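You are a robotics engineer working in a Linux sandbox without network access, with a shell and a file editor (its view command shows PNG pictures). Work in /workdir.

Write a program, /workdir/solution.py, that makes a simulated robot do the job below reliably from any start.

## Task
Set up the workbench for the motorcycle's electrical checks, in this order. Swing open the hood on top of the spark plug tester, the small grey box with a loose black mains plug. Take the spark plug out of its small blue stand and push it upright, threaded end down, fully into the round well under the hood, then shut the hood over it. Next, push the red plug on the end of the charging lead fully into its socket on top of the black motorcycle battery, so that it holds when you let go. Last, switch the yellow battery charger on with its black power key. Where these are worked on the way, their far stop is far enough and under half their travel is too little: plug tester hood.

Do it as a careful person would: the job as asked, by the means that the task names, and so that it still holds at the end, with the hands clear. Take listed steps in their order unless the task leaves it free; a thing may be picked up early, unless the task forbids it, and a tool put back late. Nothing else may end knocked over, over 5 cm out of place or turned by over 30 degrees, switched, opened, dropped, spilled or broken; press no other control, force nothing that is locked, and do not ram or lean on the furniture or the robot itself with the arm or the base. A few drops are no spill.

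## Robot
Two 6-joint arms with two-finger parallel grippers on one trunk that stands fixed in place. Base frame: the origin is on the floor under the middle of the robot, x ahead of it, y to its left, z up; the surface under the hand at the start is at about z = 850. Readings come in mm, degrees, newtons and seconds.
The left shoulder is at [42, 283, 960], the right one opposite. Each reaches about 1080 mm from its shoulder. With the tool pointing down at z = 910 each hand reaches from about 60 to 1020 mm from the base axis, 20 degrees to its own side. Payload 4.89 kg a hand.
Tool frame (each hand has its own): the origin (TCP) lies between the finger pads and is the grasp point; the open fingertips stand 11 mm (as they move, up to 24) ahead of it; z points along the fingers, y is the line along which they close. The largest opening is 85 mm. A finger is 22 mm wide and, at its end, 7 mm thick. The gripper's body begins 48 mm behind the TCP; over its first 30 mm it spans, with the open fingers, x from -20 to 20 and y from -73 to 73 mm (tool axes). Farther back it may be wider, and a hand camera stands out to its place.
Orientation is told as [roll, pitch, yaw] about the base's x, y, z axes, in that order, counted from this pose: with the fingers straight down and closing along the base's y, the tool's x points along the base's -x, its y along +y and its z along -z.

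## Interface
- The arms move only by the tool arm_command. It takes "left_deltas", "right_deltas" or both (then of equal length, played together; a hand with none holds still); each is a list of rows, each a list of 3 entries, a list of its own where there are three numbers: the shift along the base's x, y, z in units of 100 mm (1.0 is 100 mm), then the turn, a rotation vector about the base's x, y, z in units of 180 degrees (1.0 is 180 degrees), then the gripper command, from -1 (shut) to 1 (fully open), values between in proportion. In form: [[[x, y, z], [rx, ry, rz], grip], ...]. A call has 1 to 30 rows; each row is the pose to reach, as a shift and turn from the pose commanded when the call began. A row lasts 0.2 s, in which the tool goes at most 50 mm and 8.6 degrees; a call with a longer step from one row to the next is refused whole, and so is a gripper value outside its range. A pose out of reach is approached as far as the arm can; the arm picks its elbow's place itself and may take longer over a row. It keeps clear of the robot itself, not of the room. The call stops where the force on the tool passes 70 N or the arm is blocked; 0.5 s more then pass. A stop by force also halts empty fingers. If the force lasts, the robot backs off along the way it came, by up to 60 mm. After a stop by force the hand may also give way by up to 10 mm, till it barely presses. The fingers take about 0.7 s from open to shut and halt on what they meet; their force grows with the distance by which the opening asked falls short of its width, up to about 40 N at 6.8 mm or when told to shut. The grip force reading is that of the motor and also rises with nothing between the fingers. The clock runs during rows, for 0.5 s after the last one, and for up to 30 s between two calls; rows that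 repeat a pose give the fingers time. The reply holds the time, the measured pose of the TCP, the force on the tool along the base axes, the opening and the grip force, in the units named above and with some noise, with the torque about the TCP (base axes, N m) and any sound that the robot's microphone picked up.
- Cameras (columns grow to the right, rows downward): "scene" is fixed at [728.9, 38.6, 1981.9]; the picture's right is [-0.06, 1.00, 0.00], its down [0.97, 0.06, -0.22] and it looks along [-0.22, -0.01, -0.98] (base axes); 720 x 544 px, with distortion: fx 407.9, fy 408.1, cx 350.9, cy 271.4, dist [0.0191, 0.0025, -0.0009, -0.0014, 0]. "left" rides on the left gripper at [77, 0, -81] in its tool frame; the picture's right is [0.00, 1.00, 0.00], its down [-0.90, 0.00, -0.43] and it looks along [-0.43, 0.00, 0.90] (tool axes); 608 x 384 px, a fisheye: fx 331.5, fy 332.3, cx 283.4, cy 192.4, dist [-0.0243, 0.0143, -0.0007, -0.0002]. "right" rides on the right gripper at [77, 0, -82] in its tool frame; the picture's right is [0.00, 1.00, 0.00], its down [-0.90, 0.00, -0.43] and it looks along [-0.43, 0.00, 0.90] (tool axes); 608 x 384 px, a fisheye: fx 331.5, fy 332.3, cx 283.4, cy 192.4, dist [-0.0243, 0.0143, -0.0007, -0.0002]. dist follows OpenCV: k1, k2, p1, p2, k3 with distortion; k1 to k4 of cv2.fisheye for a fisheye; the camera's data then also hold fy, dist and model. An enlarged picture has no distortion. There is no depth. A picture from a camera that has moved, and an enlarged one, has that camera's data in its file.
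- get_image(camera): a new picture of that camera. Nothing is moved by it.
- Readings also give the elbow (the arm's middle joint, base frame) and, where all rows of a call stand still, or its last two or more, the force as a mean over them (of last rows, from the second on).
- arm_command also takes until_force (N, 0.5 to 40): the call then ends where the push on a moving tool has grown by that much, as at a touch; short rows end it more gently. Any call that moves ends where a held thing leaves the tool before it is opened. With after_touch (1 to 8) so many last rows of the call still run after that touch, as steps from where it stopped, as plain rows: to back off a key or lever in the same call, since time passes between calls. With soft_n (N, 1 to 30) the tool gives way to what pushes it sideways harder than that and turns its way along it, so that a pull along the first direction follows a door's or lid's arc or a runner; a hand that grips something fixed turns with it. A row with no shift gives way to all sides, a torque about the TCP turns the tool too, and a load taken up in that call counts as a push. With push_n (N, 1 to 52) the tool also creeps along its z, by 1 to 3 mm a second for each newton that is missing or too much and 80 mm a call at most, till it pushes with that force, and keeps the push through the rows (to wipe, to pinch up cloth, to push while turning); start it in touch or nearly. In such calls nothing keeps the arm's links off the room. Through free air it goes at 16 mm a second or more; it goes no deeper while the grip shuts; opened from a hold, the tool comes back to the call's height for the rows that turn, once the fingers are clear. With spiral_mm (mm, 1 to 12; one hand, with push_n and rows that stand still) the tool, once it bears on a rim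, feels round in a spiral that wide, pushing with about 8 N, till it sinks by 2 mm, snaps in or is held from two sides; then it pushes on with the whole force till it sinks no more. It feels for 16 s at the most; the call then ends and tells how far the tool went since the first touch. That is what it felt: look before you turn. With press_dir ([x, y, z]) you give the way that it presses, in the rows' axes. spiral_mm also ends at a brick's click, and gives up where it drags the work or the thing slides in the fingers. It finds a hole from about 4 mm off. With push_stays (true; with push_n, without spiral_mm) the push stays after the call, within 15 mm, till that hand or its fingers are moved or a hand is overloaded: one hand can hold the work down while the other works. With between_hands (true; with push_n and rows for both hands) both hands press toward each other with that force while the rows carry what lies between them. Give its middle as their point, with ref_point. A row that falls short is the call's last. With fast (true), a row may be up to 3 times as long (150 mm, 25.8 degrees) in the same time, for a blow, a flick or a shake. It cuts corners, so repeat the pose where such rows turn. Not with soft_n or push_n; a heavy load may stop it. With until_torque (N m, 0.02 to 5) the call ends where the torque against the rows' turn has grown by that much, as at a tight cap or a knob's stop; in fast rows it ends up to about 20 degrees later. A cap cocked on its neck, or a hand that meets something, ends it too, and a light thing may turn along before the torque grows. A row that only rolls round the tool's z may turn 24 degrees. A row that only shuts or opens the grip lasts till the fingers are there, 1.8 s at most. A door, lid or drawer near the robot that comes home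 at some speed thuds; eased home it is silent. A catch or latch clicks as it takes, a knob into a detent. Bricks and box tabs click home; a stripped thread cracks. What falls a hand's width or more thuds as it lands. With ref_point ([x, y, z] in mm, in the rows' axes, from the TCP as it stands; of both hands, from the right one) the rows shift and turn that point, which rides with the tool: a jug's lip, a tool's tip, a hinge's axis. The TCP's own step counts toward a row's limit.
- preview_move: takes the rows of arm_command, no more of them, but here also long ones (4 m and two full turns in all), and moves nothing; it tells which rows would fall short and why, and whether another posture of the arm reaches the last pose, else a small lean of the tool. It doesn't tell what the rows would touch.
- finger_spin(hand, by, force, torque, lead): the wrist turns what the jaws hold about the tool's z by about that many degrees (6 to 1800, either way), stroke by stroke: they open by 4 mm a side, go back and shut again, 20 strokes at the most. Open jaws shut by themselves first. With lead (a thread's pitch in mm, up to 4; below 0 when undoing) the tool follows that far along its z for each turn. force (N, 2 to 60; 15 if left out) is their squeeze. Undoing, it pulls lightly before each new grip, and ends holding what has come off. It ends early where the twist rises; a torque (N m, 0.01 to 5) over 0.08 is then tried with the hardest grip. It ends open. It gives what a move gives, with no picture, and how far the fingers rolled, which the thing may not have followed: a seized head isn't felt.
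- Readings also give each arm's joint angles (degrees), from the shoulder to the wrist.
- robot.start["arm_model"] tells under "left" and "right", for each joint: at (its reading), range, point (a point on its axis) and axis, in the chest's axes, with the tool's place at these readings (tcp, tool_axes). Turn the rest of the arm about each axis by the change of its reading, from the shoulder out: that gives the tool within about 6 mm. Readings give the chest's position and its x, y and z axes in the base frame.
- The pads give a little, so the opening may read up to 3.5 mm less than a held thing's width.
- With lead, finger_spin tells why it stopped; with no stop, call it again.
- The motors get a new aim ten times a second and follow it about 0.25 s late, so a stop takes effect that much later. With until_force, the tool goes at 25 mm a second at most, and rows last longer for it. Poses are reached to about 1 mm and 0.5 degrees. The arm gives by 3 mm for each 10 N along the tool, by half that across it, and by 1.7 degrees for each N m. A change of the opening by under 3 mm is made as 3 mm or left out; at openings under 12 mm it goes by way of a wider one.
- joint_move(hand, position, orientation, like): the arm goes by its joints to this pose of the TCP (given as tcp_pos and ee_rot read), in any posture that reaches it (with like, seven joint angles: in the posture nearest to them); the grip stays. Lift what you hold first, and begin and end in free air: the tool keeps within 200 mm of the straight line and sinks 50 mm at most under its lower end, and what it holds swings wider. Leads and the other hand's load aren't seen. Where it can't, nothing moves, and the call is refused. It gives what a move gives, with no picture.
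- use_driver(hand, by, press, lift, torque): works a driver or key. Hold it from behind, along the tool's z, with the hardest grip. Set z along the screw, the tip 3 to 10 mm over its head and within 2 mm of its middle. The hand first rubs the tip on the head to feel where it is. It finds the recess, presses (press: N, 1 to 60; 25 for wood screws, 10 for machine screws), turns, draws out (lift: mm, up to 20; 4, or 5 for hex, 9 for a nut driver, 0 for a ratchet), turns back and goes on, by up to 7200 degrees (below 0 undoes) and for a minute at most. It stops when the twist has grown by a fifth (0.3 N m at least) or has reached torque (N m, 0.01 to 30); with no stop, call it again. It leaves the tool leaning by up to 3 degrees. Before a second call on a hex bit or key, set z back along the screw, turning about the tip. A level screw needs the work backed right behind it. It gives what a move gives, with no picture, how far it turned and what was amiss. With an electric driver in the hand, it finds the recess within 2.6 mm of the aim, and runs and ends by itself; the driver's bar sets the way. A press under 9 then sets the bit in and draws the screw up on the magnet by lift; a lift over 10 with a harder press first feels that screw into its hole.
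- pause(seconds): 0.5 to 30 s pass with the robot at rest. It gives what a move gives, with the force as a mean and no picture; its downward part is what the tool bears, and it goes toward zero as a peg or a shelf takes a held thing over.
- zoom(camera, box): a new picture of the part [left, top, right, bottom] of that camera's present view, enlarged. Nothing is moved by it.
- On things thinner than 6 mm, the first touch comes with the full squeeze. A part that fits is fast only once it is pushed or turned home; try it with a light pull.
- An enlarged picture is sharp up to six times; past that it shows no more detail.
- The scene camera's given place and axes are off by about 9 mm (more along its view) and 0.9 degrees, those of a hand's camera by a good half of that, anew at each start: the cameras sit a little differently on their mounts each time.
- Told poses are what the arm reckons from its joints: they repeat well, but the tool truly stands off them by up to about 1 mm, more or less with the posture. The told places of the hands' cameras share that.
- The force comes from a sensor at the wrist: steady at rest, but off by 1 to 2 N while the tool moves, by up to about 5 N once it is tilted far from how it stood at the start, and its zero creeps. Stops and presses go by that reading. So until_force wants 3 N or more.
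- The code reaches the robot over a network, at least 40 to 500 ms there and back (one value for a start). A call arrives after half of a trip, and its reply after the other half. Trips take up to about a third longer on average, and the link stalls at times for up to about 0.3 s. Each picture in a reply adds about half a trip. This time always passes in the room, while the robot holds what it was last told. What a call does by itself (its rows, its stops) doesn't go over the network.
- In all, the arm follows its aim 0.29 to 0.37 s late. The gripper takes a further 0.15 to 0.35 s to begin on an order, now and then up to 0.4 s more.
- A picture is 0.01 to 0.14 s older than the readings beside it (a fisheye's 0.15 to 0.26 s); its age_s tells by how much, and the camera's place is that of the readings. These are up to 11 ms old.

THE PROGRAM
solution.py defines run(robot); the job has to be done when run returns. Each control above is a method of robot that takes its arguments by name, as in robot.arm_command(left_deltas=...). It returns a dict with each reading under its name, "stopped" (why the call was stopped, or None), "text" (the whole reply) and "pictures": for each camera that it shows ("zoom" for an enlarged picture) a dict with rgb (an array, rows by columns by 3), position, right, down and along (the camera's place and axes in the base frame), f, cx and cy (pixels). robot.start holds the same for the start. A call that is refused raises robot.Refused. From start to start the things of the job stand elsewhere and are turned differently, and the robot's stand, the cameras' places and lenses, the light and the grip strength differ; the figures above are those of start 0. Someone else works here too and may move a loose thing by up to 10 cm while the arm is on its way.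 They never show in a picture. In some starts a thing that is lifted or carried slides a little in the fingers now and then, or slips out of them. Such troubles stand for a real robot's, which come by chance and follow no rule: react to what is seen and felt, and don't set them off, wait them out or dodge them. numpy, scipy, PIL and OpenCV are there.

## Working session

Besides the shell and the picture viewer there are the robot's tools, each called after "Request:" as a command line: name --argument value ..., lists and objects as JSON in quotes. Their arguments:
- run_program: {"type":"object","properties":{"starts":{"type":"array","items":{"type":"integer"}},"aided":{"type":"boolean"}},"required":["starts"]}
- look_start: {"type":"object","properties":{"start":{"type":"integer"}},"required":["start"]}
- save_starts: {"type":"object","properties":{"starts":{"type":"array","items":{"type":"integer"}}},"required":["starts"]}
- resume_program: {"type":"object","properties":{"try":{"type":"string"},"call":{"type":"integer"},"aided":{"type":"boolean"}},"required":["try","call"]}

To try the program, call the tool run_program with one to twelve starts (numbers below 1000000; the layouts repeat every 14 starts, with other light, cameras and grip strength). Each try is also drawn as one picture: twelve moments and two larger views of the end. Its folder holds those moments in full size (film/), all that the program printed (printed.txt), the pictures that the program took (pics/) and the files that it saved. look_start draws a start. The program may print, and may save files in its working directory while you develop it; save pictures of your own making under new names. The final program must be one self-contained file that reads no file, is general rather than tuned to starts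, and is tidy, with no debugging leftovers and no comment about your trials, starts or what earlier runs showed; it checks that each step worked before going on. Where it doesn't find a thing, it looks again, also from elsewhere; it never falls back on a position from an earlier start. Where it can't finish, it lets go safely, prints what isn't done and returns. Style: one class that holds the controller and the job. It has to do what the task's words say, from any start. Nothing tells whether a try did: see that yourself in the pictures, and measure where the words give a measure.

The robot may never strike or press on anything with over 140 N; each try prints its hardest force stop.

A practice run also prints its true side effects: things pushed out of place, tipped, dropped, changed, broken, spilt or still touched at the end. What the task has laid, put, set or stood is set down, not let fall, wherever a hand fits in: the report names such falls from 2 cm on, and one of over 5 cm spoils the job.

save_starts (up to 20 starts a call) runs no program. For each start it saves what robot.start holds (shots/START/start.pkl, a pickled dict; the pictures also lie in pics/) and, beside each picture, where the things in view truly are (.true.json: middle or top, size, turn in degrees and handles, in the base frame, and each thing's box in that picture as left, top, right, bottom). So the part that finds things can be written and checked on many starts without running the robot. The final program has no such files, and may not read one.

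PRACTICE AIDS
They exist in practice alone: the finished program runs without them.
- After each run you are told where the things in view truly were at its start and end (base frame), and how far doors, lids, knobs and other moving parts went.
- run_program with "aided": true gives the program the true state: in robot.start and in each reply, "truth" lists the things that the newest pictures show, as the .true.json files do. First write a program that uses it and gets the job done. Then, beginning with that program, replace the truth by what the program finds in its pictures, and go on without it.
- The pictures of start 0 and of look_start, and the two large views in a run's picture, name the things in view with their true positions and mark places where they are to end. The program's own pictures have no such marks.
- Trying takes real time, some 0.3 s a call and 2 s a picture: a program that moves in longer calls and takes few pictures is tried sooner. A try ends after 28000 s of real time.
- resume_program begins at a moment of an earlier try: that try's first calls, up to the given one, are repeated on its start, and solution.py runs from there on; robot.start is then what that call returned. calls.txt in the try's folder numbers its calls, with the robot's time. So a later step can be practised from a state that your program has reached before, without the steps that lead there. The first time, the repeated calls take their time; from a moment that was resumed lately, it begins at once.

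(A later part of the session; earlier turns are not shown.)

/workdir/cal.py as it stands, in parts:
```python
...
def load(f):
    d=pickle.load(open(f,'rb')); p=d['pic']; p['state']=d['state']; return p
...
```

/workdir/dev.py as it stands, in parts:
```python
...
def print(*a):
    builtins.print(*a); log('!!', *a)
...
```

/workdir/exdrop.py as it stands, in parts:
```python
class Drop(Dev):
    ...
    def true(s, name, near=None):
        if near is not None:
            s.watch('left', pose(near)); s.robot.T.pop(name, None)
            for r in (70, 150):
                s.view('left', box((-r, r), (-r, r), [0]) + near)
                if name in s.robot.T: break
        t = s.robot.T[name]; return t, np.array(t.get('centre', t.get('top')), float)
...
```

Request:
run_program --starts '[14,15,16,17,18,19,20,21]' --aided true

```text
start 14: the program ran to its end; ended at 393 s after 283 calls; force stops 0; side effects: none; picture: runs/017_start14/film.png
truly, at the start (base frame, mm): plug tester hood middle [385.0, -50.0, 973.0], turned to -0.0 degrees (shut 0.0, open 80.0); spark plug middle [420.0, 192.0, 896.0], turned -90.0 degrees; plug tester well top [400.0, -50.0, 910.0], turned -90.0 degrees; motorcycle battery middle [682.0, 155.0, 921.0], turned -85.0 degrees; charger power key middle [935.0, 108.0, 924.0], slid to -0.0 (shut 0.0, open 2.0); plug test key middle [310.0, -99.0, 911.0], slid to -0.0 (shut 0.0, open 2.0); spark plug stand middle [420.0, 170.0, 861.0], turned -90.0 degrees; copper paste tin middle [525.0, 260.0, 863.0], turned -90.0 degrees; spark plug tester middle [364.0, -50.0, 889.0], turned -90.0 degrees; spark plug tester cord middle [391.0, -159.0, 868.0]; spark plug tester plug middle [440.0, -200.0, 871.0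], turned -90.0 degrees; spanner middle [580.0, 120.0, 854.0], turned -90.0 degrees
truly, at the end (base frame, mm): plug tester hood middle [386.0, -50.0, 973.0], turned to 0.1 degrees (shut 0.0, open 80.0); spark plug middle [398.0, -50.0, 951.0], turned -89.0 degrees; plug tester well top [401.0, -50.0, 910.0], turned -90.0 degrees; motorcycle battery middle [682.0, 155.0, 921.0], turned -85.0 degrees; charger power key middle [935.0, 108.0, 924.0], slid to -0.0 (shut 0.0, open 2.0); measuring jug middle [530.0, -570.0, 922.0], turned -90.0 degrees; lid middle [540.0, -750.0, 1065.0], turned 180.0 degrees; charging plug middle [682.0, 155.0, 993.0], turned -90.0 degrees; bronze bush middle [720.0, 350.0, 890.0], slid to 0.0 (shut 0.0, open 26.0); press ram middle [910.0, 390.0, 1045.0], slid to 0.0 (shut 0.0, open 36.0); brake disc middle [570.0, -370.0, 852.0], turned -90.0 degrees; radiator cap middle [635.0, 330.0, 856.0], turned -90.0 degrees; red workshop rag middle [600.0, 554.0, 855.0], its own corners [[470.0, 679.0, 853.0], [472.0, 432.0, 855.0], [729.0, 432.0, 853.0], [730.0, 680.0, 854.0]], 97% lying open; copper paste tin middle [525.0, 260.0, 863.0], turned -90.0 degrees; suspension rocker middle [720.0, 350.0, 864.0], turned -90.0 degrees; press lever middle [986.0, 340.0, 1190.0], turned to 0.0 degrees (shut 0.0, open 114.0)
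truly, parts that move: plug tester hood turns from 0 (shut) to 80 (open) degrees: -0 at the start, -0 to 80 on the way, 0.1 at the end; charger power key slides from 0 (shut) to 2 (open) mm: -0 at the start, -0 to 1.3 on the way, -0 at the end; plug test key slides from 0 (shut) to 2 (open) mm: -0 at the start, -0 to -0 on the way, -0 at the end; bronze bush slides from 0 (shut) to 26 (open) mm: 0 at the start, 0 to 0 on the way, 0 at the end; press ram slides from 0 (shut) to 36 (open) mm: 0 at the start, 0 to 0 on the way, 0 at the end; press lever turns from 0 (shut) to 114 (open) degrees: 0 at the start, 0 to 0 on the way, 0 at the end; bath timer dial turns from 0 (shut) to 90 (open) degrees: 0 at the start, 0 to 0 on the way, 0 at the end; bath start key slides from 0 (shut) to 2 (open) mm: -0 at the start, -0 to -0 on the way, -0 at the end
The workbench is set up.

start 15: the program ran to its end; ended at 424 s after 284 calls; force stops 0; side effects: none; picture: runs/017_start15/film.png
truly, at the start (base frame, mm): plug tester hood middle [385.0, -50.0, 973.0], turned to -0.0 degrees (shut 0.0, open 80.0); spark plug middle [420.0, 192.0, 896.0], turned -90.0 degrees; plug tester well top [400.0, -50.0, 910.0], turned -90.0 degrees; motorcycle battery middle [684.0, 176.0, 921.0], turned 89.0 degrees; charger power key middle [935.0, 108.0, 924.0], slid to -0.0 (shut 0.0, open 2.0); plug test key middle [310.0, -99.0, 911.0], slid to -0.0 (shut 0.0, open 2.0); spark plug tester middle [364.0, -50.0, 889.0], turned -90.0 degrees; spark plug tester plug middle [440.0, -200.0, 871.0], turned -90.0 degrees; spark plug tester cord middle [391.0, -159.0, 868.0]; sponge middle [530.0, -205.0, 866.0]; wire brush middle [625.0, -110.0, 870.0], turned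 -90.0 degrees; copper paste tin middle [525.0, 260.0, 863.0], turned -90.0 degrees; spark plug stand middle [420.0, 170.0, 861.0], turned -90.0 degrees; radiator cap middle [635.0, 330.0, 856.0], turned -90.0 degrees; front sprocket middle [700.0, -70.0, 854.0], turned -90.0 degrees; spanner middle [580.0, 120.0, 854.0], turned -90.0 degrees
truly, at the end (base frame, mm): plug tester hood middle [386.0, -50.0, 973.0], turned to -0.0 degrees (shut 0.0, open 80.0); spark plug middle [399.0, -50.0, 951.0], turned -89.0 degrees; plug tester well top [401.0, -50.0, 910.0], turned -90.0 degrees; motorcycle battery middle [684.0, 176.0, 921.0], turned 89.0 degrees; charger power key middle [935.0, 108.0, 924.0], slid to -0.0 (shut 0.0, open 2.0); measuring jug middle [530.0, -570.0, 922.0], turned -90.0 degrees; lid middle [540.0, -750.0, 1065.0], turned 180.0 degrees; charging plug middle [685.0, 176.0, 993.0], turned -91.0 degrees; bronze bush middle [720.0, 350.0, 890.0], slid to 0.0 (shut 0.0, open 26.0); press ram middle [910.0, 390.0, 1045.0], slid to 0.0 (shut 0.0, open 36.0); brake disc middle [570.0, -370.0, 852.0], turned -90.0 degrees; radiator cap middle [635.0, 330.0, 856.0], turned -90.0 degrees; red workshop rag middle [600.0, 554.0, 855.0], its own corners [[470.0, 679.0, 853.0], [472.0, 432.0, 855.0], [729.0, 432.0, 853.0], [730.0, 680.0, 854.0]], 97% lying open; copper paste tin middle [525.0, 260.0, 863.0], turned -90.0 degrees; suspension rocker middle [720.0, 350.0, 864.0], turned -90.0 degrees; press lever middle [986.0, 340.0, 1190.0], turned to 0.0 degrees (shut 0.0, open 114.0)
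truly, parts that move: plug tester hood turns from 0 (shut) to 80 (open) degrees: -0 at the start, -0 to 80 on the way, -0 at the end; charger power key slides from 0 (shut) to 2 (open) mm: -0 at the start, -0 to 1.4 on the way, -0 at the end; plug test key slides from 0 (shut) to 2 (open) mm: -0 at the start, -0 to -0 on the way, -0 at the end; bronze bush slides from 0 (shut) to 26 (open) mm: 0 at the start, 0 to 0 on the way, 0 at the end; press ram slides from 0 (shut) to 36 (open) mm: 0 at the start, 0 to 0 on the way, 0 at the end; press lever turns from 0 (shut) to 114 (open) degrees: 0 at the start, 0 to 0 on the way, 0 at the end; bath timer dial turns from 0 (shut) to 90 (open) degrees: 0 at the start, 0 to 0 on the way, 0 at the end; bath start key slides from 0 (shut) to 2 (open) mm: -0 at the start, -0 to -0 on the way, -0 at the end
The workbench is set up.

start 16: the program ran to its end; ended at 323 s after 226 calls; force stops 0; side effects: none; picture: runs/017_start16/film.png
truly, at the start (base frame, mm): plug tester hood middle [385.0, -100.0, 973.0], turned to -0.0 degrees (shut 0.0, open 80.0); spark plug middle [420.0, 142.0, 896.0], turned -90.0 degrees; plug tester well top [400.0, -100.0, 910.0], turned -90.0 degrees; motorcycle battery middle [690.0, 87.0, 921.0], turned -179.0 degrees; charger power key middle [935.0, 58.0, 924.0], slid to -0.0 (shut 0.0, open 2.0); spark plug tester plug middle [440.0, -250.0, 871.0], turned -90.0 degrees; sponge middle [530.0, -255.0, 866.0]; copper paste tin middle [525.0, 210.0, 863.0], turned -90.0 degrees; wire brush middle [625.0, -160.0, 870.0], turned -90.0 degrees; spark plug tester cord middle [391.0, -209.0, 868.0]; plug test key middle [310.0, -149.0, 911.0], slid to -0.0 (shut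 0.0, open 2.0); spark plug stand middle [420.0, 120.0, 861.0], turned -90.0 degrees; radiator cap middle [635.0, 280.0, 856.0], turned -90.0 degrees; spark plug tester middle [364.0, -100.0, 889.0], turned -90.0 degrees; spanner middle [580.0, 70.0, 854.0], turned -90.0 degrees; bronze bush middle [720.0, 300.0, 890.0], slid to 0.0 (shut 0.0, open 26.0)
truly, at the end (base frame, mm): plug tester hood middle [385.0, -100.0, 973.0], turned to 0.0 degrees (shut 0.0, open 80.0); spark plug middle [398.0, -100.0, 951.0], turned -89.0 degrees; plug tester well top [400.0, -100.0, 910.0], turned -90.0 degrees; motorcycle battery middle [690.0, 87.0, 921.0], turned -179.0 degrees; charger power key middle [935.0, 58.0, 924.0], slid to -0.0 (shut 0.0, open 2.0); measuring jug middle [530.0, -620.0, 922.0], turned -90.0 degrees; brake disc middle [570.0, -420.0, 852.0], turned -90.0 degrees; red workshop rag middle [600.0, 504.0, 855.0], its own corners [[470.0, 629.0, 853.0], [472.0, 382.0, 855.0], [729.0, 382.0, 853.0], [730.0, 630.0, 854.0]], 97% lying open; press ram middle [910.0, 340.0, 1045.0], slid to 0.0 (shut 0.0, open 36.0); bronze bush middle [720.0, 300.0, 890.0], slid to 0.0 (shut 0.0, open 26.0); lid middle [540.0, -800.0, 1065.0], turned 180.0 degrees; sponge middle [530.0, -255.0, 866.0]; radiator cap middle [635.0, 280.0, 856.0], turned -90.0 degrees; spark plug tester plug middle [440.0, -250.0, 871.0], turned -90.0 degrees; brake pad middle [740.0, -375.0, 855.0], turned -90.0 degrees; suspension rocker middle [720.0, 300.0, 864.0], turned -90.0 degrees
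truly, parts that move: plug tester hood turns from 0 (shut) to 80 (open) degrees: -0 at the start, -0 to 80 on the way, 0 at the end; charger power key slides from 0 (shut) to 2 (open) mm: -0 at the start, -0 to -0 on the way, -0 at the end; plug test key slides from 0 (shut) to 2 (open) mm: -0 at the start, -0 to -0 on the way, -0 at the end; bronze bush slides from 0 (shut) to 26 (open) mm: 0 at the start, 0 to 0 on the way, 0 at the end; press ram slides from 0 (shut) to 36 (open) mm: 0 at the start, 0 to 0 on the way, 0 at the end; bath start key slides from 0 (shut) to 2 (open) mm: -0 at the start, -0 to -0 on the way, -0 at the end; bath timer dial turns from 0 (shut) to 90 (open) degrees: 0 at the start, 0 to 0 on the way, 0 at the end; high tension contact slides from 0 (shut) to 5 (open) mm: -0 at the start, -0 to -0 on the way, -0 at the end
Could not push the charging plug into the battery: the place is out of reach
Could not push the charging plug into the battery: the place is out of reach
Could not push the charging plug into the battery: the place is out of reach
Could not push the charging plug into the battery: the place is out of reach
Could not push the charging plug into the battery: the place is out of reach
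Could not let go and take the hands away: the place is out of reach
Could not let go and take the hands away: the place is out of reach
Could not let go and take the hands away: the place is out of reach
Could not let go and take the hands away: the place is out of reach
Not done: push the charging plug into the battery; switch the charger on

start 17: the program ran to its end; ended at 391 s after 283 calls; force stops 0; side effects: none; picture: runs/017_start17/film.png
truly, at the start (base frame, mm): plug tester hood middle [385.0, -50.0, 973.0], turned to -0.0 degrees (shut 0.0, open 80.0); spark plug middle [420.0, 192.0, 896.0], turned -90.0 degrees; plug tester well top [400.0, -50.0, 910.0], turned -90.0 degrees; motorcycle battery middle [676.0, 195.0, 921.0], turned 86.0 degrees; charger power key middle [935.0, 108.0, 924.0], slid to -0.0 (shut 0.0, open 2.0); plug test key middle [310.0, -99.0, 911.0], slid to -0.0 (shut 0.0, open 2.0); spark plug tester middle [364.0, -50.0, 889.0], turned -90.0 degrees; spark plug tester plug middle [440.0, -200.0, 871.0], turned -90.0 degrees; spark plug tester cord middle [391.0, -159.0, 868.0]; sponge middle [530.0, -205.0, 866.0]; copper paste tin middle [525.0, 260.0, 863.0], turned -90.0 degrees; wire brush middle [625.0, -110.0, 870.0], turned -90.0 degrees; spark plug stand middle [420.0, 170.0, 861.0], turned -90.0 degrees; radiator cap middle [635.0, 330.0, 856.0], turned -90.0 degrees; bronze bush middle [720.0, 350.0, 890.0], slid to 0.0 (shut 0.0, open 26.0); spanner middle [580.0, 120.0, 854.0], turned -90.0 degrees
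truly, at the end (base frame, mm): plug tester hood middle [387.0, -50.0, 973.0], turned to -0.0 degrees (shut 0.0, open 80.0); spark plug middle [399.0, -51.0, 951.0], turned -90.0 degrees; plug tester well top [402.0, -50.0, 910.0], turned -90.0 degrees; motorcycle battery middle [676.0, 195.0, 921.0], turned 86.0 degrees; charger power key middle [935.0, 108.0, 924.0], slid to -0.0 (shut 0.0, open 2.0); charging plug middle [676.0, 195.0, 993.0], turned -90.0 degrees; measuring jug middle [530.0, -570.0, 922.0], turned -90.0 degrees; lid middle [540.0, -750.0, 1065.0], turned 180.0 degrees; bronze bush middle [720.0, 350.0, 890.0], slid to 0.0 (shut 0.0, open 26.0); brake disc middle [570.0, -370.0, 852.0], turned -90.0 degrees; press ram middle [910.0, 390.0, 1045.0], slid to 0.0 (shut 0.0, open 36.0); radiator cap middle [635.0, 330.0, 856.0], turned -90.0 degrees; red workshop rag middle [600.0, 554.0, 855.0], its own corners [[470.0, 679.0, 853.0], [472.0, 432.0, 855.0], [729.0, 432.0, 853.0], [730.0, 680.0, 854.0]], 97% lying open; copper paste tin middle [525.0, 260.0, 863.0], turned -90.0 degrees; suspension rocker middle [720.0, 350.0, 864.0], turned -90.0 degrees; press lever middle [986.0, 340.0, 1190.0], turned to 0.0 degrees (shut 0.0, open 114.0)
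truly, parts that move: plug tester hood turns from 0 (shut) to 80 (open) degrees: -0 at the start, -0 to 80 on the way, -0 at the end; charger power key slides from 0 (shut) to 2 (open) mm: -0 at the start, -0 to 1.5 on the way, -0 at the end; plug test key slides from 0 (shut) to 2 (open) mm: -0 at the start, -0 to -0 on the way, -0 at the end; bronze bush slides from 0 (shut) to 26 (open) mm: 0 at the start, 0 to 0 on the way, 0 at the end; press ram slides from 0 (shut) to 36 (open) mm: 0 at the start, 0 to 0 on the way, 0 at the end; press lever turns from 0 (shut) to 114 (open) degrees: 0 at the start, 0 to 0 on the way, 0 at the end; bath timer dial turns from 0 (shut) to 90 (open) degrees: 0 at the start, 0 to 0 on the way, 0 at the end; bath start key slides from 0 (shut) to 2 (open) mm: -0 at the start, -0 to -0 on the way, -0 at the end
The workbench is set up.

start 18: the program ran to its end; ended at 415 s after 309 calls; force stops 0; side effects: none; picture: runs/017_start18/film.png
truly, at the start (base frame, mm): plug tester hood middle [385.0, -50.0, 973.0], turned to -0.0 degrees (shut 0.0, open 80.0); spark plug middle [420.0, 192.0, 896.0], turned -90.0 degrees; plug tester well top [400.0, -50.0, 910.0], turned -90.0 degrees; motorcycle battery middle [705.0, 162.0, 921.0], turned 91.0 degrees; charger power key middle [935.0, 108.0, 924.0], slid to -0.0 (shut 0.0, open 2.0); copper paste tin middle [525.0, 260.0, 863.0], turned -90.0 degrees; plug test key middle [310.0, -99.0, 911.0], slid to -0.0 (shut 0.0, open 2.0); spark plug tester plug middle [440.0, -200.0, 871.0], turned -90.0 degrees; spark plug stand middle [420.0, 170.0, 861.0], turned -90.0 degrees; spark plug tester cord middle [391.0, -159.0, 868.0]; spark plug tester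 middle [364.0, -50.0, 889.0], turned -90.0 degrees; sponge middle [530.0, -205.0, 866.0]; radiator cap middle [635.0, 330.0, 856.0], turned -90.0 degrees; spanner middle [580.0, 120.0, 854.0], turned -90.0 degrees; wire brush middle [625.0, -110.0, 870.0], turned -90.0 degrees; bronze bush middle [720.0, 350.0, 890.0], slid to 0.0 (shut 0.0, open 26.0)
truly, at the end (base frame, mm): plug tester hood middle [385.0, -49.0, 973.0], turned to 0.2 degrees (shut 0.0, open 80.0); spark plug middle [400.0, -49.0, 951.0], turned -88.0 degrees; plug tester well top [399.0, -49.0, 910.0], turned -89.0 degrees; motorcycle battery middle [705.0, 162.0, 921.0], turned 91.0 degrees; charger power key middle [935.0, 108.0, 924.0], slid to -0.0 (shut 0.0, open 2.0); measuring jug middle [530.0, -570.0, 922.0], turned -90.0 degrees; lid middle [540.0, -750.0, 1065.0], turned 180.0 degrees; charging plug middle [705.0, 162.0, 993.0], turned -90.0 degrees; bronze bush middle [720.0, 350.0, 890.0], slid to 0.0 (shut 0.0, open 26.0); brake disc middle [570.0, -370.0, 852.0], turned -90.0 degrees; press ram middle [910.0, 390.0, 1045.0], slid to 0.0 (shut 0.0, open 36.0); radiator cap middle [635.0, 330.0, 856.0], turned -90.0 degrees; red workshop rag middle [600.0, 554.0, 855.0], its own corners [[470.0, 679.0, 853.0], [472.0, 432.0, 855.0], [729.0, 432.0, 853.0], [730.0, 680.0, 854.0]], 97% lying open; copper paste tin middle [525.0, 260.0, 863.0], turned -90.0 degrees; suspension rocker middle [720.0, 350.0, 864.0], turned -90.0 degrees; press lever middle [986.0, 340.0, 1190.0], turned to 0.0 degrees (shut 0.0, open 114.0)
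truly, parts that move: plug tester hood turns from 0 (shut) to 80 (open) degrees: -0 at the start, -0 to 80 on the way, 0.2 at the end; charger power key slides from 0 (shut) to 2 (open) mm: -0 at the start, -0 to 1.5 on the way, -0 at the end; plug test key slides from 0 (shut) to 2 (open) mm: -0 at the start, -0 to -0 on the way, -0 at the end; bronze bush slides from 0 (shut) to 26 (open) mm: 0 at the start, 0 to 0 on the way, 0 at the end; press ram slides from 0 (shut) to 36 (open) mm: 0 at the start, 0 to 0 on the way, 0 at the end; press lever turns from 0 (shut) to 114 (open) degrees: 0 at the start, 0 to 0 on the way, 0 at the end; bath timer dial turns from 0 (shut) to 90 (open) degrees: 0 at the start, 0 to 0 on the way, 0 at the end; bath start key slides from 0 (shut) to 2 (open) mm: -0 at the start, -0 to -0 on the way, -0 at the end
Could not push the charging plug into the battery: something is in the way
The workbench is set up.

start 19: the program ran to its end; ended at 440 s after 283 calls; force stops 0; side effects: none; picture: runs/017_start19/film.png
truly, at the start (base frame, mm): plug tester hood middle [385.0, -50.0, 973.0], turned to -0.0 degrees (shut 0.0, open 80.0); spark plug middle [420.0, 192.0, 896.0], turned -90.0 degrees; plug tester well top [400.0, -50.0, 910.0], turned -90.0 degrees; motorcycle battery middle [657.0, 165.0, 921.0], turned 88.0 degrees; charger power key middle [935.0, 108.0, 924.0], slid to -0.0 (shut 0.0, open 2.0); copper paste tin middle [525.0, 260.0, 863.0], turned -90.0 degrees; spark plug stand middle [420.0, 170.0, 861.0], turned -90.0 degrees; plug test key middle [310.0, -99.0, 911.0], slid to -0.0 (shut 0.0, open 2.0); radiator cap middle [635.0, 330.0, 856.0], turned -90.0 degrees; spanner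 middle [580.0, 120.0, 854.0], turned -90.0 degrees; bronze bush middle [720.0, 350.0, 890.0], slid to 0.0 (shut 0.0, open 26.0); spark plug tester middle [364.0, -50.0, 889.0], turned -90.0 degrees; spark plug tester plug middle [440.0, -200.0, 871.0], turned -90.0 degrees; spark plug tester cord middle [391.0, -159.0, 868.0]; suspension rocker middle [720.0, 350.0, 864.0], turned -90.0 degrees
truly, at the end (base frame, mm): plug tester hood middle [385.0, -50.0, 973.0], turned to -0.0 degrees (shut 0.0, open 80.0); spark plug middle [399.0, -50.0, 951.0], turned -90.0 degrees; plug tester well top [400.0, -50.0, 910.0], turned -90.0 degrees; motorcycle battery middle [657.0, 165.0, 921.0], turned 88.0 degrees; charger power key middle [935.0, 108.0, 924.0], slid to -0.0 (shut 0.0, open 2.0); measuring jug middle [530.0, -570.0, 922.0], turned -90.0 degrees; lid middle [540.0, -750.0, 1065.0], turned 180.0 degrees; charging plug middle [657.0, 165.0, 993.0], turned -90.0 degrees; bronze bush middle [720.0, 350.0, 890.0], slid to 0.0 (shut 0.0, open 26.0); brake disc middle [570.0, -370.0, 852.0], turned -90.0 degrees; press ram middle [910.0, 390.0, 1045.0], slid to 0.0 (shut 0.0, open 36.0); radiator cap middle [635.0, 330.0, 856.0], turned -90.0 degrees; red workshop rag middle [600.0, 554.0, 855.0], its own corners [[470.0, 679.0, 853.0], [472.0, 432.0, 855.0], [729.0, 432.0, 853.0], [730.0, 680.0, 854.0]], 97% lying open; copper paste tin middle [525.0, 260.0, 863.0], turned -90.0 degrees; suspension rocker middle [720.0, 350.0, 864.0], turned -90.0 degrees; press lever middle [986.0, 340.0, 1190.0], turned to 0.0 degrees (shut 0.0, open 114.0)
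truly, parts that move: plug tester hood turns from 0 (shut) to 80 (open) degrees: -0 at the start, -0 to 80 on the way, -0 at the end; charger power key slides from 0 (shut) to 2 (open) mm: -0 at the start, -0 to 1.3 on the way, -0 at the end; plug test key slides from 0 (shut) to 2 (open) mm: -0 at the start, -0 to -0 on the way, -0 at the end; bronze bush slides from 0 (shut) to 26 (open) mm: 0 at the start, 0 to 0 on the way, 0 at the end; press ram slides from 0 (shut) to 36 (open) mm: 0 at the start, 0 to 0 on the way, 0 at the end; press lever turns from 0 (shut) to 114 (open) degrees: 0 at the start, 0 to 0 on the way, 0 at the end; bath timer dial turns from 0 (shut) to 90 (open) degrees: 0 at the start, 0 to 0 on the way, 0 at the end; bath start key slides from 0 (shut) to 2 (open) mm: -0 at the start, -0 to -0 on the way, -0 at the end
The workbench is set up.

start 20: the program ran to its end; ended at 456 s after 291 calls; force stops 0; side effects: none; picture: runs/017_start20/film.png
truly, at the start (base frame, mm): plug tester hood middle [385.0, -50.0, 973.0], turned to -0.0 degrees (shut 0.0, open 80.0); spark plug middle [420.0, 192.0, 896.0], turned -90.0 degrees; plug tester well top [400.0, -50.0, 910.0], turned -90.0 degrees; motorcycle battery middle [697.0, 158.0, 921.0], turned -91.0 degrees; charger power key middle [935.0, 108.0, 924.0], slid to -0.0 (shut 0.0, open 2.0); plug test key middle [310.0, -99.0, 911.0], slid to -0.0 (shut 0.0, open 2.0); spark plug tester middle [364.0, -50.0, 889.0], turned -90.0 degrees; spark plug tester cord middle [391.0, -159.0, 868.0]; spark plug tester plug middle [440.0, -200.0, 871.0], turned -90.0 degrees; sponge middle [530.0, -205.0, 866.0]; copper paste tin middle [525.0, 260.0, 863.0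], turned -90.0 degrees; wire brush middle [625.0, -110.0, 870.0], turned -90.0 degrees; spark plug stand middle [420.0, 170.0, 861.0], turned -90.0 degrees
truly, at the end (base frame, mm): plug tester hood middle [385.0, -50.0, 973.0], turned to 0.1 degrees (shut 0.0, open 80.0); spark plug middle [399.0, -50.0, 951.0], turned -92.0 degrees; plug tester well top [400.0, -50.0, 910.0], turned -90.0 degrees; motorcycle battery middle [697.0, 158.0, 921.0], turned -91.0 degrees; charger power key middle [935.0, 108.0, 924.0], slid to -0.0 (shut 0.0, open 2.0); measuring jug middle [530.0, -570.0, 922.0], turned -90.0 degrees; lid middle [540.0, -750.0, 1065.0], turned 180.0 degrees; charging plug middle [697.0, 158.0, 994.0], turned -90.0 degrees; bronze bush middle [720.0, 350.0, 890.0], slid to 0.0 (shut 0.0, open 26.0); brake disc middle [570.0, -370.0, 852.0], turned -90.0 degrees; press ram middle [910.0, 390.0, 1045.0], slid to 0.0 (shut 0.0, open 36.0); radiator cap middle [635.0, 330.0, 856.0], turned -90.0 degrees; red workshop rag middle [600.0, 554.0, 855.0], its own corners [[470.0, 679.0, 853.0], [472.0, 432.0, 855.0], [729.0, 432.0, 853.0], [730.0, 680.0, 854.0]], 97% lying open; copper paste tin middle [525.0, 260.0, 863.0], turned -90.0 degrees; suspension rocker middle [720.0, 350.0, 864.0], turned -90.0 degrees; press lever middle [986.0, 340.0, 1190.0], turned to 0.0 degrees (shut 0.0, open 114.0)
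truly, parts that move: plug tester hood turns from 0 (shut) to 80 (open) degrees: -0 at the start, -0 to 80 on the way, 0.1 at the end; charger power key slides from 0 (shut) to 2 (open) mm: -0 at the start, -0 to 1.5 on the way, -0 at the end; plug test key slides from 0 (shut) to 2 (open) mm: -0 at the start, -0 to -0 on the way, -0 at the end; bronze bush slides from 0 (shut) to 26 (open) mm: 0 at the start, 0 to 0 on the way, 0 at the end; press ram slides from 0 (shut) to 36 (open) mm: 0 at the start, 0 to 0 on the way, 0 at the end; press lever turns from 0 (shut) to 114 (open) degrees: 0 at the start, 0 to 0 on the way, 0 at the end; bath timer dial turns from 0 (shut) to 90 (open) degrees: 0 at the start, 0 to 0 on the way, 0 at the end; bath start key slides from 0 (shut) to 2 (open) mm: -0 at the start, -0 to -0 on the way, -0 at the end
The workbench is set up.

start 21: the program ran to its end; ended at 482 s after 323 calls; force stops 0; side effects: none; picture: runs/017_start21/film.png
truly, at the start (base frame, mm): plug tester hood middle [385.0, -50.0, 973.0], turned to -0.0 degrees (shut 0.0, open 80.0); spark plug middle [420.0, 192.0, 896.0], turned -90.0 degrees; plug tester well top [400.0, -50.0, 910.0], turned -90.0 degrees; motorcycle battery middle [714.0, 168.0, 921.0], turned 89.0 degrees; charger power key middle [935.0, 108.0, 924.0], slid to -0.0 (shut 0.0, open 2.0); plug test key middle [310.0, -99.0, 911.0], slid to -0.0 (shut 0.0, open 2.0); spark plug tester middle [364.0, -50.0, 889.0], turned -90.0 degrees; spark plug tester plug middle [440.0, -200.0, 871.0], turned -90.0 degrees; spark plug tester cord middle [391.0, -159.0, 868.0]; sponge middle [530.0, -205.0, 866.0]; copper paste tin middle [525.0, 260.0, 863.0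], turned -90.0 degrees; wire brush middle [625.0, -110.0, 870.0], turned -90.0 degrees; spark plug stand middle [420.0, 170.0, 861.0], turned -90.0 degrees; radiator cap middle [635.0, 330.0, 856.0], turned -90.0 degrees; bronze bush middle [720.0, 350.0, 890.0], slid to 0.0 (shut 0.0, open 26.0); front sprocket middle [700.0, -70.0, 854.0], turned -90.0 degrees
truly, at the end (base frame, mm): plug tester hood middle [385.0, -50.0, 973.0], turned to -0.0 degrees (shut 0.0, open 80.0); spark plug middle [399.0, -50.0, 951.0], turned -99.0 degrees; plug tester well top [400.0, -50.0, 910.0], turned -90.0 degrees; motorcycle battery middle [714.0, 168.0, 921.0], turned 89.0 degrees; charger power key middle [935.0, 108.0, 924.0], slid to -0.0 (shut 0.0, open 2.0); bath timer dial middle [812.0, -105.0, 914.0], turned to 0.0 degrees (shut 0.0, open 90.0); charging plug middle [750.0, 35.0, 865.0], turned -90.0 degrees; ultrasonic bath lid middle [926.0, -180.0, 1005.0], turned to -0.0 degrees (shut 0.0, open 100.0); charger voltage slider middle [936.0, 173.0, 930.0], slid to 24.0 (shut 0.0, open 24.0); front sprocket middle [700.0, -70.0, 854.0], turned -90.0 degrees; charging lead middle [821.0, 144.0, 855.0]; measuring jug middle [530.0, -570.0, 922.0], turned -90.0 degrees; lid middle [540.0, -750.0, 1065.0], turned 180.0 degrees; spanner middle [580.0, 120.0, 854.0], turned -90.0 degrees; press lever middle [986.0, 340.0, 1190.0], turned to 0.0 degrees (shut 0.0, open 114.0); wire brush middle [625.0, -110.0, 870.0], turned -90.0 degrees
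truly, parts that move: plug tester hood turns from 0 (shut) to 80 (open) degrees: -0 at the start, -0 to 80 on the way, -0 at the end; charger power key slides from 0 (shut) to 2 (open) mm: -0 at the start, -0 to -0 on the way, -0 at the end; plug test key slides from 0 (shut) to 2 (open) mm: -0 at the start, -0 to -0 on the way, -0 at the end; bronze bush slides from 0 (shut) to 26 (open) mm: 0 at the start, 0 to 0 on the way, 0 at the end; press ram slides from 0 (shut) to 36 (open) mm: 0 at the start, 0 to 0 on the way, 0 at the end; press lever turns from 0 (shut) to 114 (open) degrees: 0 at the start, 0 to 0 on the way, 0 at the end; bath timer dial turns from 0 (shut) to 90 (open) degrees: 0 at the start, 0 to 0 on the way, 0 at the end; bath start key slides from 0 (shut) to 2 (open) mm: -0 at the start, -0 to -0 on the way, -0 at the end
Could not push the charging plug into the battery: something is in the way
Could not push the charging plug into the battery: something is in the way
Could not push the charging plug into the battery: something is in the way
Could not push the charging plug into the battery: something is in the way
Could not push the charging plug into the battery: something is in the way
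Could not let go and take the hands away: the place is out of reach
Could not let go and take the hands away: the place is out of reach
Could not let go and take the hands away: the place is out of reach
Could not let go and take the hands away: the place is out of reach
Could not let go and take the hands away: the place is out of reach
Not done: push the charging plug into the battery; switch the charger on
```

```bash
cd /workdir && for s in 16 18 21; do echo "--- $s"; sed -n '/push the charging plug/,$p' runs/017_start$s/log.txt | cut -c1-260 | head -48; done
```

```text
--- 16
== #192 push the charging plug into the battery
  v51 #202 check l battery q0.85  [691.   86.2 850. ] [-178.9    0.     0. ] err [ 1.  -0.8]
 v50 spot l battery 3.7s True
  v52 #204 check l charging plug q0.17 NO [691.2  86.2 987.3] [-157.6   -0.3    0.1] err [-58.8 101.3 137.3] tilt 0
  v54 #214 check r charging plug q0.88  [750.3 -15.  850. ] [-2.2  0.   0. ] err [0.3 0.  0. ] tilt 0
 v53 spot r charging plug 3.7s True
   #215 r [ 695.4  -32.5 1236. ] [ 0.  -0.2 -0.3] F [-0.4  0.1  0.3] w 85.3   right hand out of reach, approached as far as the arm can: row 4 (row 4: joint 3 at its end (1 is at the shoulder); short by 24.0 mm and 0.0 degrees)
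!! Could not push the charging plug into the battery: the place is out of reach
   #216 r [ 694.6  -33.5 1237.9] [ 0.  -0.2 -0.4] F [-0.2 -0.3  0.3] w 85.3   right hand out of reach, approached as far as the arm can: row 1 (row 1: joint 3 at its end (1 is at the shoulder); short by 22.0 mm and 0.0 degrees)
!! Could not push the charging plug into the battery: the place is out of reach
   #217 r [ 694.1  -33.1 1240.1] [ 0.2 -0.5 -0.4] F [-0.1  0.1 -0.1] w 85.3   right hand out of reach, approached as far as the arm can: row 1 (row 1: joint 3 at its end (1 is at the shoulder); short by 20.0 mm and 0.0 degrees)
!! Could not push the charging plug into the battery: the place is out of reach
   #218 r [ 693.3  -33.7 1242.3] [ 0.3 -0.6 -0.4] F [-0.5  0.   0. ] w 85.3   right hand out of reach, approached as far as the arm can: row 1 (row 1: joint 3 at its end (1 is at the shoulder); short by 17.0 mm and 0.0 degrees)
!! Could not push the charging plug into the battery: the place is out of reach
   #219 r [ 692.4  -34.5 1245.3] [ 0.4 -0.7 -0.4] F [-0.4  0.5  0. ] w 85.3   right hand out of reach, approached as far as the arm can: row 1 (row 1: joint 3 at its end (1 is at the shoulder); short by 15.0 mm and 0.0 degrees)
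!! Could not push the charging plug into the battery: the place is out of reach
== #219 let go and take the hands away
   #220 r [ 691.4  -35.4 1248.2] [ 0.5 -0.8 -0.4] F [-0.3  0.2  0.3] w 85.3   right hand out of reach, approached as far as the arm can: row 1 (row 1: joint 3 at its end (1 is at the shoulder); short by 12.0 mm and 0.0 degrees)
!! Could not let go and take the hands away: the place is out of reach
   #221 r [ 691.   -35.5 1250.5] [ 0.6 -1.1 -0.4] F [-0.7  0.4  0.2] w 85.3   right hand out of reach, approached as far as the arm can: row 1 (row 1: joint 3 at its end (1 is at the shoulder); short by 10.0 mm and 0.0 degrees)
!! Could not let go and take the hands away: the place is out of reach
   #222 r [ 689.8  -36.1 1252.7] [ 0.6 -1.2 -0.4] F [-0.6  0.1 -0.1] w 85.3   right hand out of reach, approached as far as the arm can: row 1 (row 1: joint 3 at its end (1 is at the shoulder); short by 7.0 mm and 0.0 degrees)
!! Could not let go and take the hands away: the place is out of reach
   #223 r [ 688.3  -36.4 1255.8] [ 0.7 -1.4 -0.4] F [-0.4  0.3 -0.2] w 85.3   right hand out of reach, approached as far as the arm can: row 1 (row 1: joint 3 at its end (1 is at the shoulder); short by 5.0 mm and 0.0 degrees)
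!! Could not let go and take the hands away: the place is out of reach
!! Not done: push the charging plug into the battery; switch the charger on
--- 18
== #192 push the charging plug into the battery
  v51 #202 check l battery q0.97  [704.5 161.9 850. ] [91.7  0.   0. ] err [-0.5 -0.1]
 v50 spot l battery 3.5s True
  v52 #204 check l charging plug q0.15 NO [704.4 161.9 971.1] [-114.7    0.     0.2] err [-45.6 126.9 121.1] tilt 0
  v54 #211 check l charging plug q0.90  [749.5  35.1 850. ] [-1.  0.  0.] err [-0.5  0.1  0. ] tilt 0
 v53 spot l charging plug 4.0s True
  choose left [749.5  35.1 886. ] [-16.   0.   0.] clear -1.3
  v55 #217 check l charging plug q0.94  [750.1  35.  850. ] [-0.6 -0.1 -0.1] err [ 0.1 -0.  -0. ] tilt 0
   #219 l [750.1  35.  934.8] [ -0.1   0.2 -15.8] F [ 0.2 -0.5 -0.5] w 43.7  stopped in row 3 (left hand): touch; the commanded pose now lies on th
!! Could not push the charging plug into the battery: something is in the way
  v57 #227 check l battery q0.97  [704.5 161.7 850. ] [-88.5   0.    0. ] err [-0.5 -0.3]
 v56 spot l battery 3.4s True
  v58 #229 check l charging plug q0.16 NO [704.4 161.8 971.1] [-114.5    0.     0.2] err [-45.7 126.8 121.1] tilt 0
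  v60 #236 check l charging plug q0.87  [749.9  35.2 850. ] [-1.3  0.   0. ] err [-0.1  0.2  0. ] tilt 0
 v59 spot l charging plug 3.4s True
  choose left [749.9  35.2 886. ] [-16.3   0.    0. ] clear -0.3
  v61 #242 check l charging plug q0.94  [750.   34.7 850. ] [-0.9 -0.1 -0.1] err [-0.  -0.2 -0. ] tilt 0
  v62 #251 check l charging plug q0.84  [ 681.8  209.6 1011.9] [-0.5  0.   0. ] err [-0.2  0.6 -0.1] tilt 1
     hold [83, 83, 83, 83, 15, 14] [-0.  -0.  -0.3] before err [-0.1  0.6  0.2] tilt 1
  v63 #253 check l battery q0.85  [704.6 162.1 850. ] [-88.7   0.    0. ] err [-0.4  0.1]
  v64 #256 check l battery q0.96  [704.6 161.9 850. ] [-88.7   0.    0. ] err [-0.4 -0.1]
   #258 l [ 705.2  161.9 1020.6] [ -0.1   0.2 -16. ] F [ 0.2  0.  -0.2] w 23.1  stopped in row 12 (left hand): touch; the commanded pose now lies on t
   #259 l [ 705.2  162.  1013.9] [  0.   -0.3 -16. ] F [-5.1  1.6 30.5] w 23.1 PUSH  heard: snap
  v65 #266 check l battery q0.92  [704.4 162.1 850. ] [-88.7   0.    0. ] err [-0.6  0.1]
  v66 #273 check l battery q0.69  [704.5 161.8 850. ] [-88.6   0.    0. ] err [-0.5 -0.2]
  v67 #275 check l charging plug q0.79  [704.5 161.9 980. ] [-1.2 -0.  -0.2] err [-0.5 -0.1  2. ] tilt 0
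== #275 switch the charger on
  v69 #282 check l charger q0.95  [958.5 150.4 850. ] [0.1 0.  0. ] err [-1.5  0.4]
 v68 spot l charger 3.7s True
  v70 #287 check l charger q0.93  [958.3 150.4 850. ] [0.1 0.  0. ] err [-1.7  0.4]
  v71 lit False
  choose left [932.4 108.4 952.4] [  0. -28.   0.] clear 45.5
  v72 #295 check l charger q0.78  [958.8 150.  850. ] [0. 0. 0.] err [-1.2  0. ]
   #298 l [932.5 107.4 950. ] [ -0.1 -28.3   0.2] F [0.2 0.4 2. ] w 0.0  stopped in row 20 (left hand): touch; the commanded pose now lies on t heard: click
  v73 #304 check l charger q0.90  [958.2 149.9 850. ] [0.1 0.  0. ] err [-1.8 -0.1]
  v74 lit True
== #306 let go and take the hands away
!! The workbench is set up.
--- 21
== #193 push the charging plug into the battery
  v51 #203 check l battery q0.97  [714.2 167.1 850. ] [-91.2   0.    0. ] err [ 0.2 -0.9]
 v50 spot l battery 3.8s True
  v52 #205 check l charging plug q0.12 NO [714.5 167.1 989.3] [178.7  -0.3  -0. ] err [-35.4 132.1 139.3] tilt 0
  v54 #212 check l charging plug q0.88  [749.9  34.3 850. ] [-1.4  0.   0. ] err [-0.1 -0.7  0. ] tilt 0
 v53 spot l charging plug 4.0s True
  choose left [749.9  34.3 886. ] [-16.4   0.    0. ] clear -3.9
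  v55 #218 check l charging plug q0.93  [749.8  34.3 850. ] [-0.9 -0.2 -0.1] err [-0.2 -0.7 -0. ] tilt 0
   #220 l [749.6  32.9 936.1] [  0.1   0.  -16.2] F [-0.3 -5.8 -1.1] w 43.2  stopped in row 2 (left hand): touch; the commanded pose now lies on th
!! Could not push the charging plug into the battery: something is in the way
  v57 #228 check l battery q0.97  [713.9 167.2 850. ] [-91.   0.   0.] err [-0.1 -0.8]
 v56 spot l battery 3.8s True
  v58 #230 check l charging plug q0.14 NO [713.8 167.2 973.5] [104.1   0.1  -0.1] err [-36.2 132.2 123.5] tilt 0
  v60 #237 check l charging plug q0.87  [749.9  34.2 850. ] [-1.5  0.   0. ] err [-0.1 -0.8  0. ] tilt 0
 v59 spot l charging plug 3.8s True
  choose left [749.9  34.2 886. ] [-16.5   0.    0. ] clear -3.7
  v61 #243 check l charging plug q0.93  [750.   34.4 850. ] [-1.  -0.2 -0.1] err [-0.1 -0.6 -0. ] tilt 0
   #244 l [749.9  33.6 937. ] [  0.6   0.1 -16.3] F [-0.4 -1.2  0.2] w 43.2  stopped in row 2 (left hand): touch; the commanded pose now lies on th
!! Could not push the charging plug into the battery: something is in the way
  v63 #252 check l battery q0.97  [714.2 167.2 850. ] [-91.1   0.    0. ] err [ 0.2 -0.8]
 v62 spot l battery 3.7s True
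  v64 #254 check l charging plug q0.15 NO [714.1 167.2 973.4] [104.3   0.1  -0.1] err [-36.  132.2 123.4] tilt 0
  v66 #261 check l charging plug q0.86  [750.   34.3 850. ] [-1.6  0.   0. ] err [-0.  -0.7 -0. ] tilt 0
 v65 spot l charging plug 3.8s True
  choose left [750.   34.3 886. ] [-16.6   0.    0. ] clear -3.7
  v67 #267 check l charging plug q0.92  [749.8  34.3 850. ] [-1.  -0.1 -0.1] err [-0.2 -0.7 -0. ] tilt 0
   #268 l [749.8  33.1 936.7] [  0.4   0.  -16.5] F [-0.5 -1.8  0. ] w 44.5  stopped in row 2 (left hand): touch; the commanded pose now lies on th
!! Could not push the charging plug into the battery: something is in the way
  v69 #276 check l battery q0.97  [714.  167.3 850. ] [-91.1   0.    0. ] err [-0.  -0.7]
 v68 spot l battery 3.8s True
  v70 #278 check l charging plug q0.13 NO [713.9 167.3 972.8] [103.6   0.1  -0.1] err [-36.1 132.3 122.8] tilt 0
  v72 #285 check l charging plug q0.88  [750.1  34.  850. ] [-1.3  0.   0. ] err [ 0.1 -1.   0. ] tilt 0
 v71 spot l charging plug 3.4s True
  choose left [750.1  34.  886. ] [-16.3   0.    0. ] clear -3.6
  v73 #291 check l charging plug q0.92  [749.8  34.4 850. ] [-1.1 -0.2 -0.1] err [-0.2 -0.6 -0. ] tilt 0
   #292 l [749.9  33.4 936.7] [  0.7   0.1 -16.4] F [-0.1 -1.   0.1] w 44.0  stopped in row 2 (left hand): touch; the commanded pose now lies on th
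!! Could not push the charging plug into the battery: something is in the way
  v75 #300 check l battery q0.96  [713.9 167.6 850. ] [-91.1   0.    0. ] err [-0.1 -0.4]
 v74 spot l battery 3.5s True
  v76 #302 check l charging plug q0.14 NO [713.8 167.6 973.4] [104.    0.1  -0.1] err [-36.2 132.6 123.4] tilt 0
  v78 #309 check l charging plug q0.88  [750.  34. 850.] [-1.5  0.   0. ] err [ 0. -1.  0.] tilt 0
 v77 spot l charging plug 3.3s True
  choose left [750.  34. 886.] [-16.5   0.    0. ] clear -3.5
  v79 #315 check l charging plug q0.92  [749.9  34.4 850. ] [-0.9 -0.1 -0.1] err [-0.1 -0.6 -0. ] tilt 0
   #317 l [749.2  33.1 935.8] [  0.4   0.2 -16.3] F [ 0.  -4.5 -0.6] w 44.0  stopped in row 3 (left hand): touch; the commanded pose now lies on th
!! Could not push the charging plug into the battery: something is in the way
== #318 let go and take the hands away
   #319 l [ 749.7   35.2 1179.8] [ -0.6  -0.8 -16.3] F [-1.1 -0.1 -0.4] w 44.5   left hand out of reach, approached as far as the arm can: row 8 (row 8: joint 3 at its end (1 is at the shoulder); short by 17.0 mm and 0.0 degrees)
```

View /workdir/runs/017_start21/film.png

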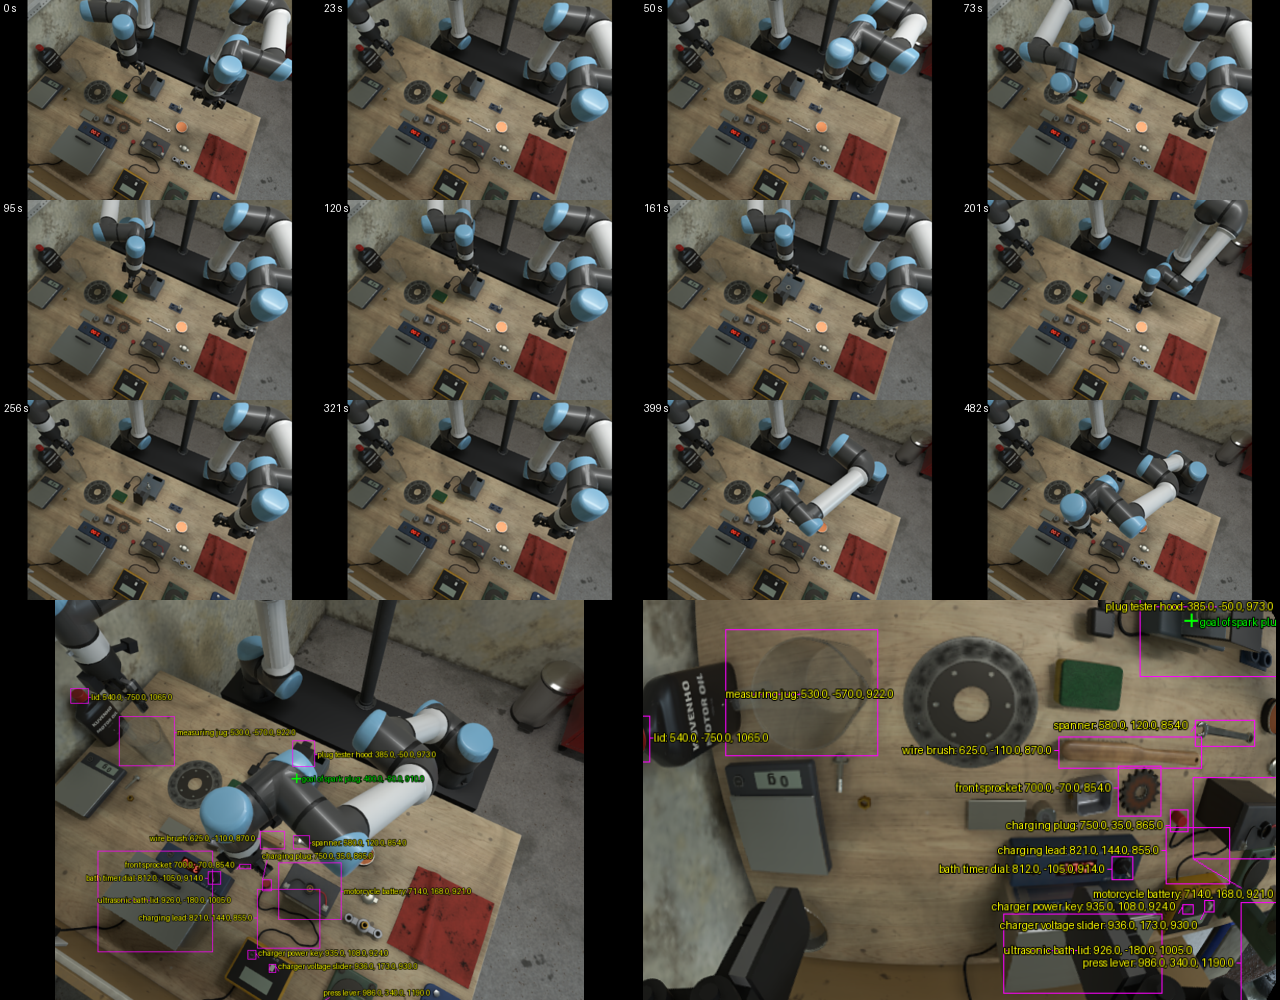

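```bash
cd /workdir && ls shots shots/0 shots/0/pics | head -40; python - <<'E'
import json,glob
for s in range(14):
    f=glob.glob(f'shots/{s}/**/*scene*.true.json',recursive=True)
    T={}
    for g in glob.glob(f'shots/{s}/**/*.true.json',recursive=True):
        d=json.load(open(g)); d=d if isinstance(d,list) else d.get('things',d.get('truth'))
        for t in d: T[t['name']]=t
    b=T.get('motorcycle battery'); p=T.get('charging plug')
    print(s,b and (b['centre'],b['yaw']),p and (p['centre'],p['yaw']))
    if s==0:
        for n,t in T.items(): print('   ',n,t.get('centre',t.get('top')),t.get('size'),t.get('yaw'))
E
for s in 14 15 17 19 20; do grep -A1 'choose' runs/017_start$s/log.txt | grep choose | cut -c1-100; done; grep -h 'hold \[' runs/017_*/log.txt | cut -c1-150
```

```text
shots:
0
1
10
11
12
13
14
15
16
17
18
19
2
3
4
5
6
7
8
9

shots/0:
pics
start.pkl

shots/0/pics:
000_left.json
000_left.png
000_left.true.json
000_right.json
000_right.png
000_right.true.json
000_scene.json
000_scene.png
000_scene.true.json
0 ([682.0, 155.0, 921.0], -85.0) None
    plug tester hood [385.0, -50.0, 973.0] None None
    spark plug [420.0, 192.0, 896.0] [20.0, 21.0, 82.0] -90.0
    plug tester well [400.0, -50.0, 910.0] [17.0, 17.0] -90.0
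    motorcycle battery [682.0, 155.0, 921.0] [152.0, 89.0, 143.0] -85.0
    charger power key [935.0, 108.0, 924.0] None None
    plug test key [310.0, -99.0, 911.0] None None
    spark plug tester [364.0, -50.0, 889.0] [140.0, 152.0, 79.0] -90.0
    spark plug tester cord [391.0, -159.0, 868.0] None None
    spark plug tester plug [440.0, -200.0, 871.0] [36.0, 40.0, 43.0] -90.0
    sponge [530.0, -205.0, 866.0] None None
    spark plug stand [420.0, 170.0, 861.0] [90.0, 44.0, 23.0] -90.0
    copper paste tin [525.0, 260.0, 863.0] [69.0, 72.0, 26.0] -90.0
    wire brush [625.0, -110.0, 870.0] [266.0, 30.0, 40.0] -90.0
1 ([684.0, 176.0, 921.0], 89.0) None
2 ([690.0, 87.0, 921.0], -179.0) None
3 ([676.0, 195.0, 921.0], 86.0) None
4 ([705.0, 162.0, 921.0], 91.0) None
5 ([657.0, 165.0, 921.0], 88.0) None
6 ([697.0, 158.0, 921.0], -91.0) None
7 ([714.0, 168.0, 921.0], 89.0) None
8 ([681.0, 233.0, 921.0], -103.0) None
9 ([717.0, 190.0, 921.0], 93.0) None
10 ([678.0, 227.0, 921.0], -104.0) None
11 ([685.0, 150.0, 921.0], -178.0) None
12 ([665.0, 126.0, 921.0], 87.0) None
13 ([673.0, 193.0, 921.0], 86.0) None
  choose left [420.5 192.9 917. ] [  0. -15.   0.] clear 20.1
  choose left [750.7  34.8 886. ] [-1.1  0.   0. ] clear 3.6
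  choose left [933.4 107.7 952.4] [  0. -28.   0.] clear 60.5
  choose left [420.2 192.4 917. ] [  0. -15.   0.] clear 20.1
  choose left [750.   34.6 886. ] [-16.4   0.    0. ] clear 22.3
  choose left [932.9 107.5 952.4] [  0. -28.   0.] clear 64.5
  choose left [418.7 192.5 917. ] [  0. -15.   0.] clear 20.1
  choose left [748.6  34.6 886. ] [-1.2  0.   0. ] clear 23.7
  choose left [931.  107.  952.4] [  0. -28.   0.] clear 75.3
  choose left [420.7 192.9 917. ] [  0. -15.   0.] clear 20.1
  choose left [750.8  35.3 886. ] [-1.6  0.   0. ] clear 26.5
  choose left [933.7 108.2 952.4] [  0. -28.   0.] clear 92.4
  choose left [418.9 191.2 917. ] [  0. -15.   0.] clear 20.1
  choose left [749.7  34.5 886. ] [-16.3   0.    0. ] clear 5.0
  choose left [933.  107.1 952.4] [  0. -28.   0.] clear 51.5
     hold [81, 81, 79, 78, 33, 17] [-0.  -0.3  0.3] before err [ 0.3 -0.   0.5] tilt 1
     hold [82, 81, 82, 82, 82, 20] [ 0.1  0.  -0.5] before err [ 0.6 -0.1  0.1] tilt 0
     hold [84, 84, 84, 84, 33, 19] [ 0.1 -0.3  0.3] before err [0.  0.4 0.7] tilt 1
     hold [80, 79, 78, 80, 14, 15] [ 0.3  0.2 -0.2] before err [-0.2 -0.5 -0.3] tilt 0
     hold [82, 80, 80, 80, 26, 22] [-0.1 -0.   0. ] before err [ 0.5 -0.5 -0. ] tilt 0
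     hold [85, 85, 85, 86, 34, 26] [ 0.1 -0.2  0.1] before err [-0.4  0.7 -0.4] tilt 0
     hold [86, 86, 86, 85, 84, 19] [ 0.3 -0.6 -0.7] before err [-0.8  0.4 -0.1] tilt 0
     hold [89, 89, 89, 46, 32, 25] [-0.1 -0.3  1.1] before err [0.3 0.2 0.1] tilt 1
     hold [83, 83, 83, 83, 15, 14] [-0.  -0.  -0.3] before err [-0.1  0.6  0.2] tilt 1
     hold [79, 79, 80, 43, 33, 22] [ 0.  -0.4  0.7] before err [0.6 0.5 0.4] tilt 0
     hold [83, 84, 84, 85, 31, 23] [ 0.2 -0.1 -0.5] before err [ 0.7 -0.   0.3] tilt 0
     hold [91, 91, 91, 92, 37, 29] [0.  0.1 0.4] before err [ 0.2  0.7 -0.1] tilt 1
     hold [78, 74, 74, 75, 28, 27] [-0.3  0.   0.2] before err [ 0.5 -0.3 -0.3] tilt 5
     hold [86, 87, 87, 87, 32, 23] [ 0.1 -0.1 -0.1] before err [ 0.3  0.3 -0.1] tilt 0
```

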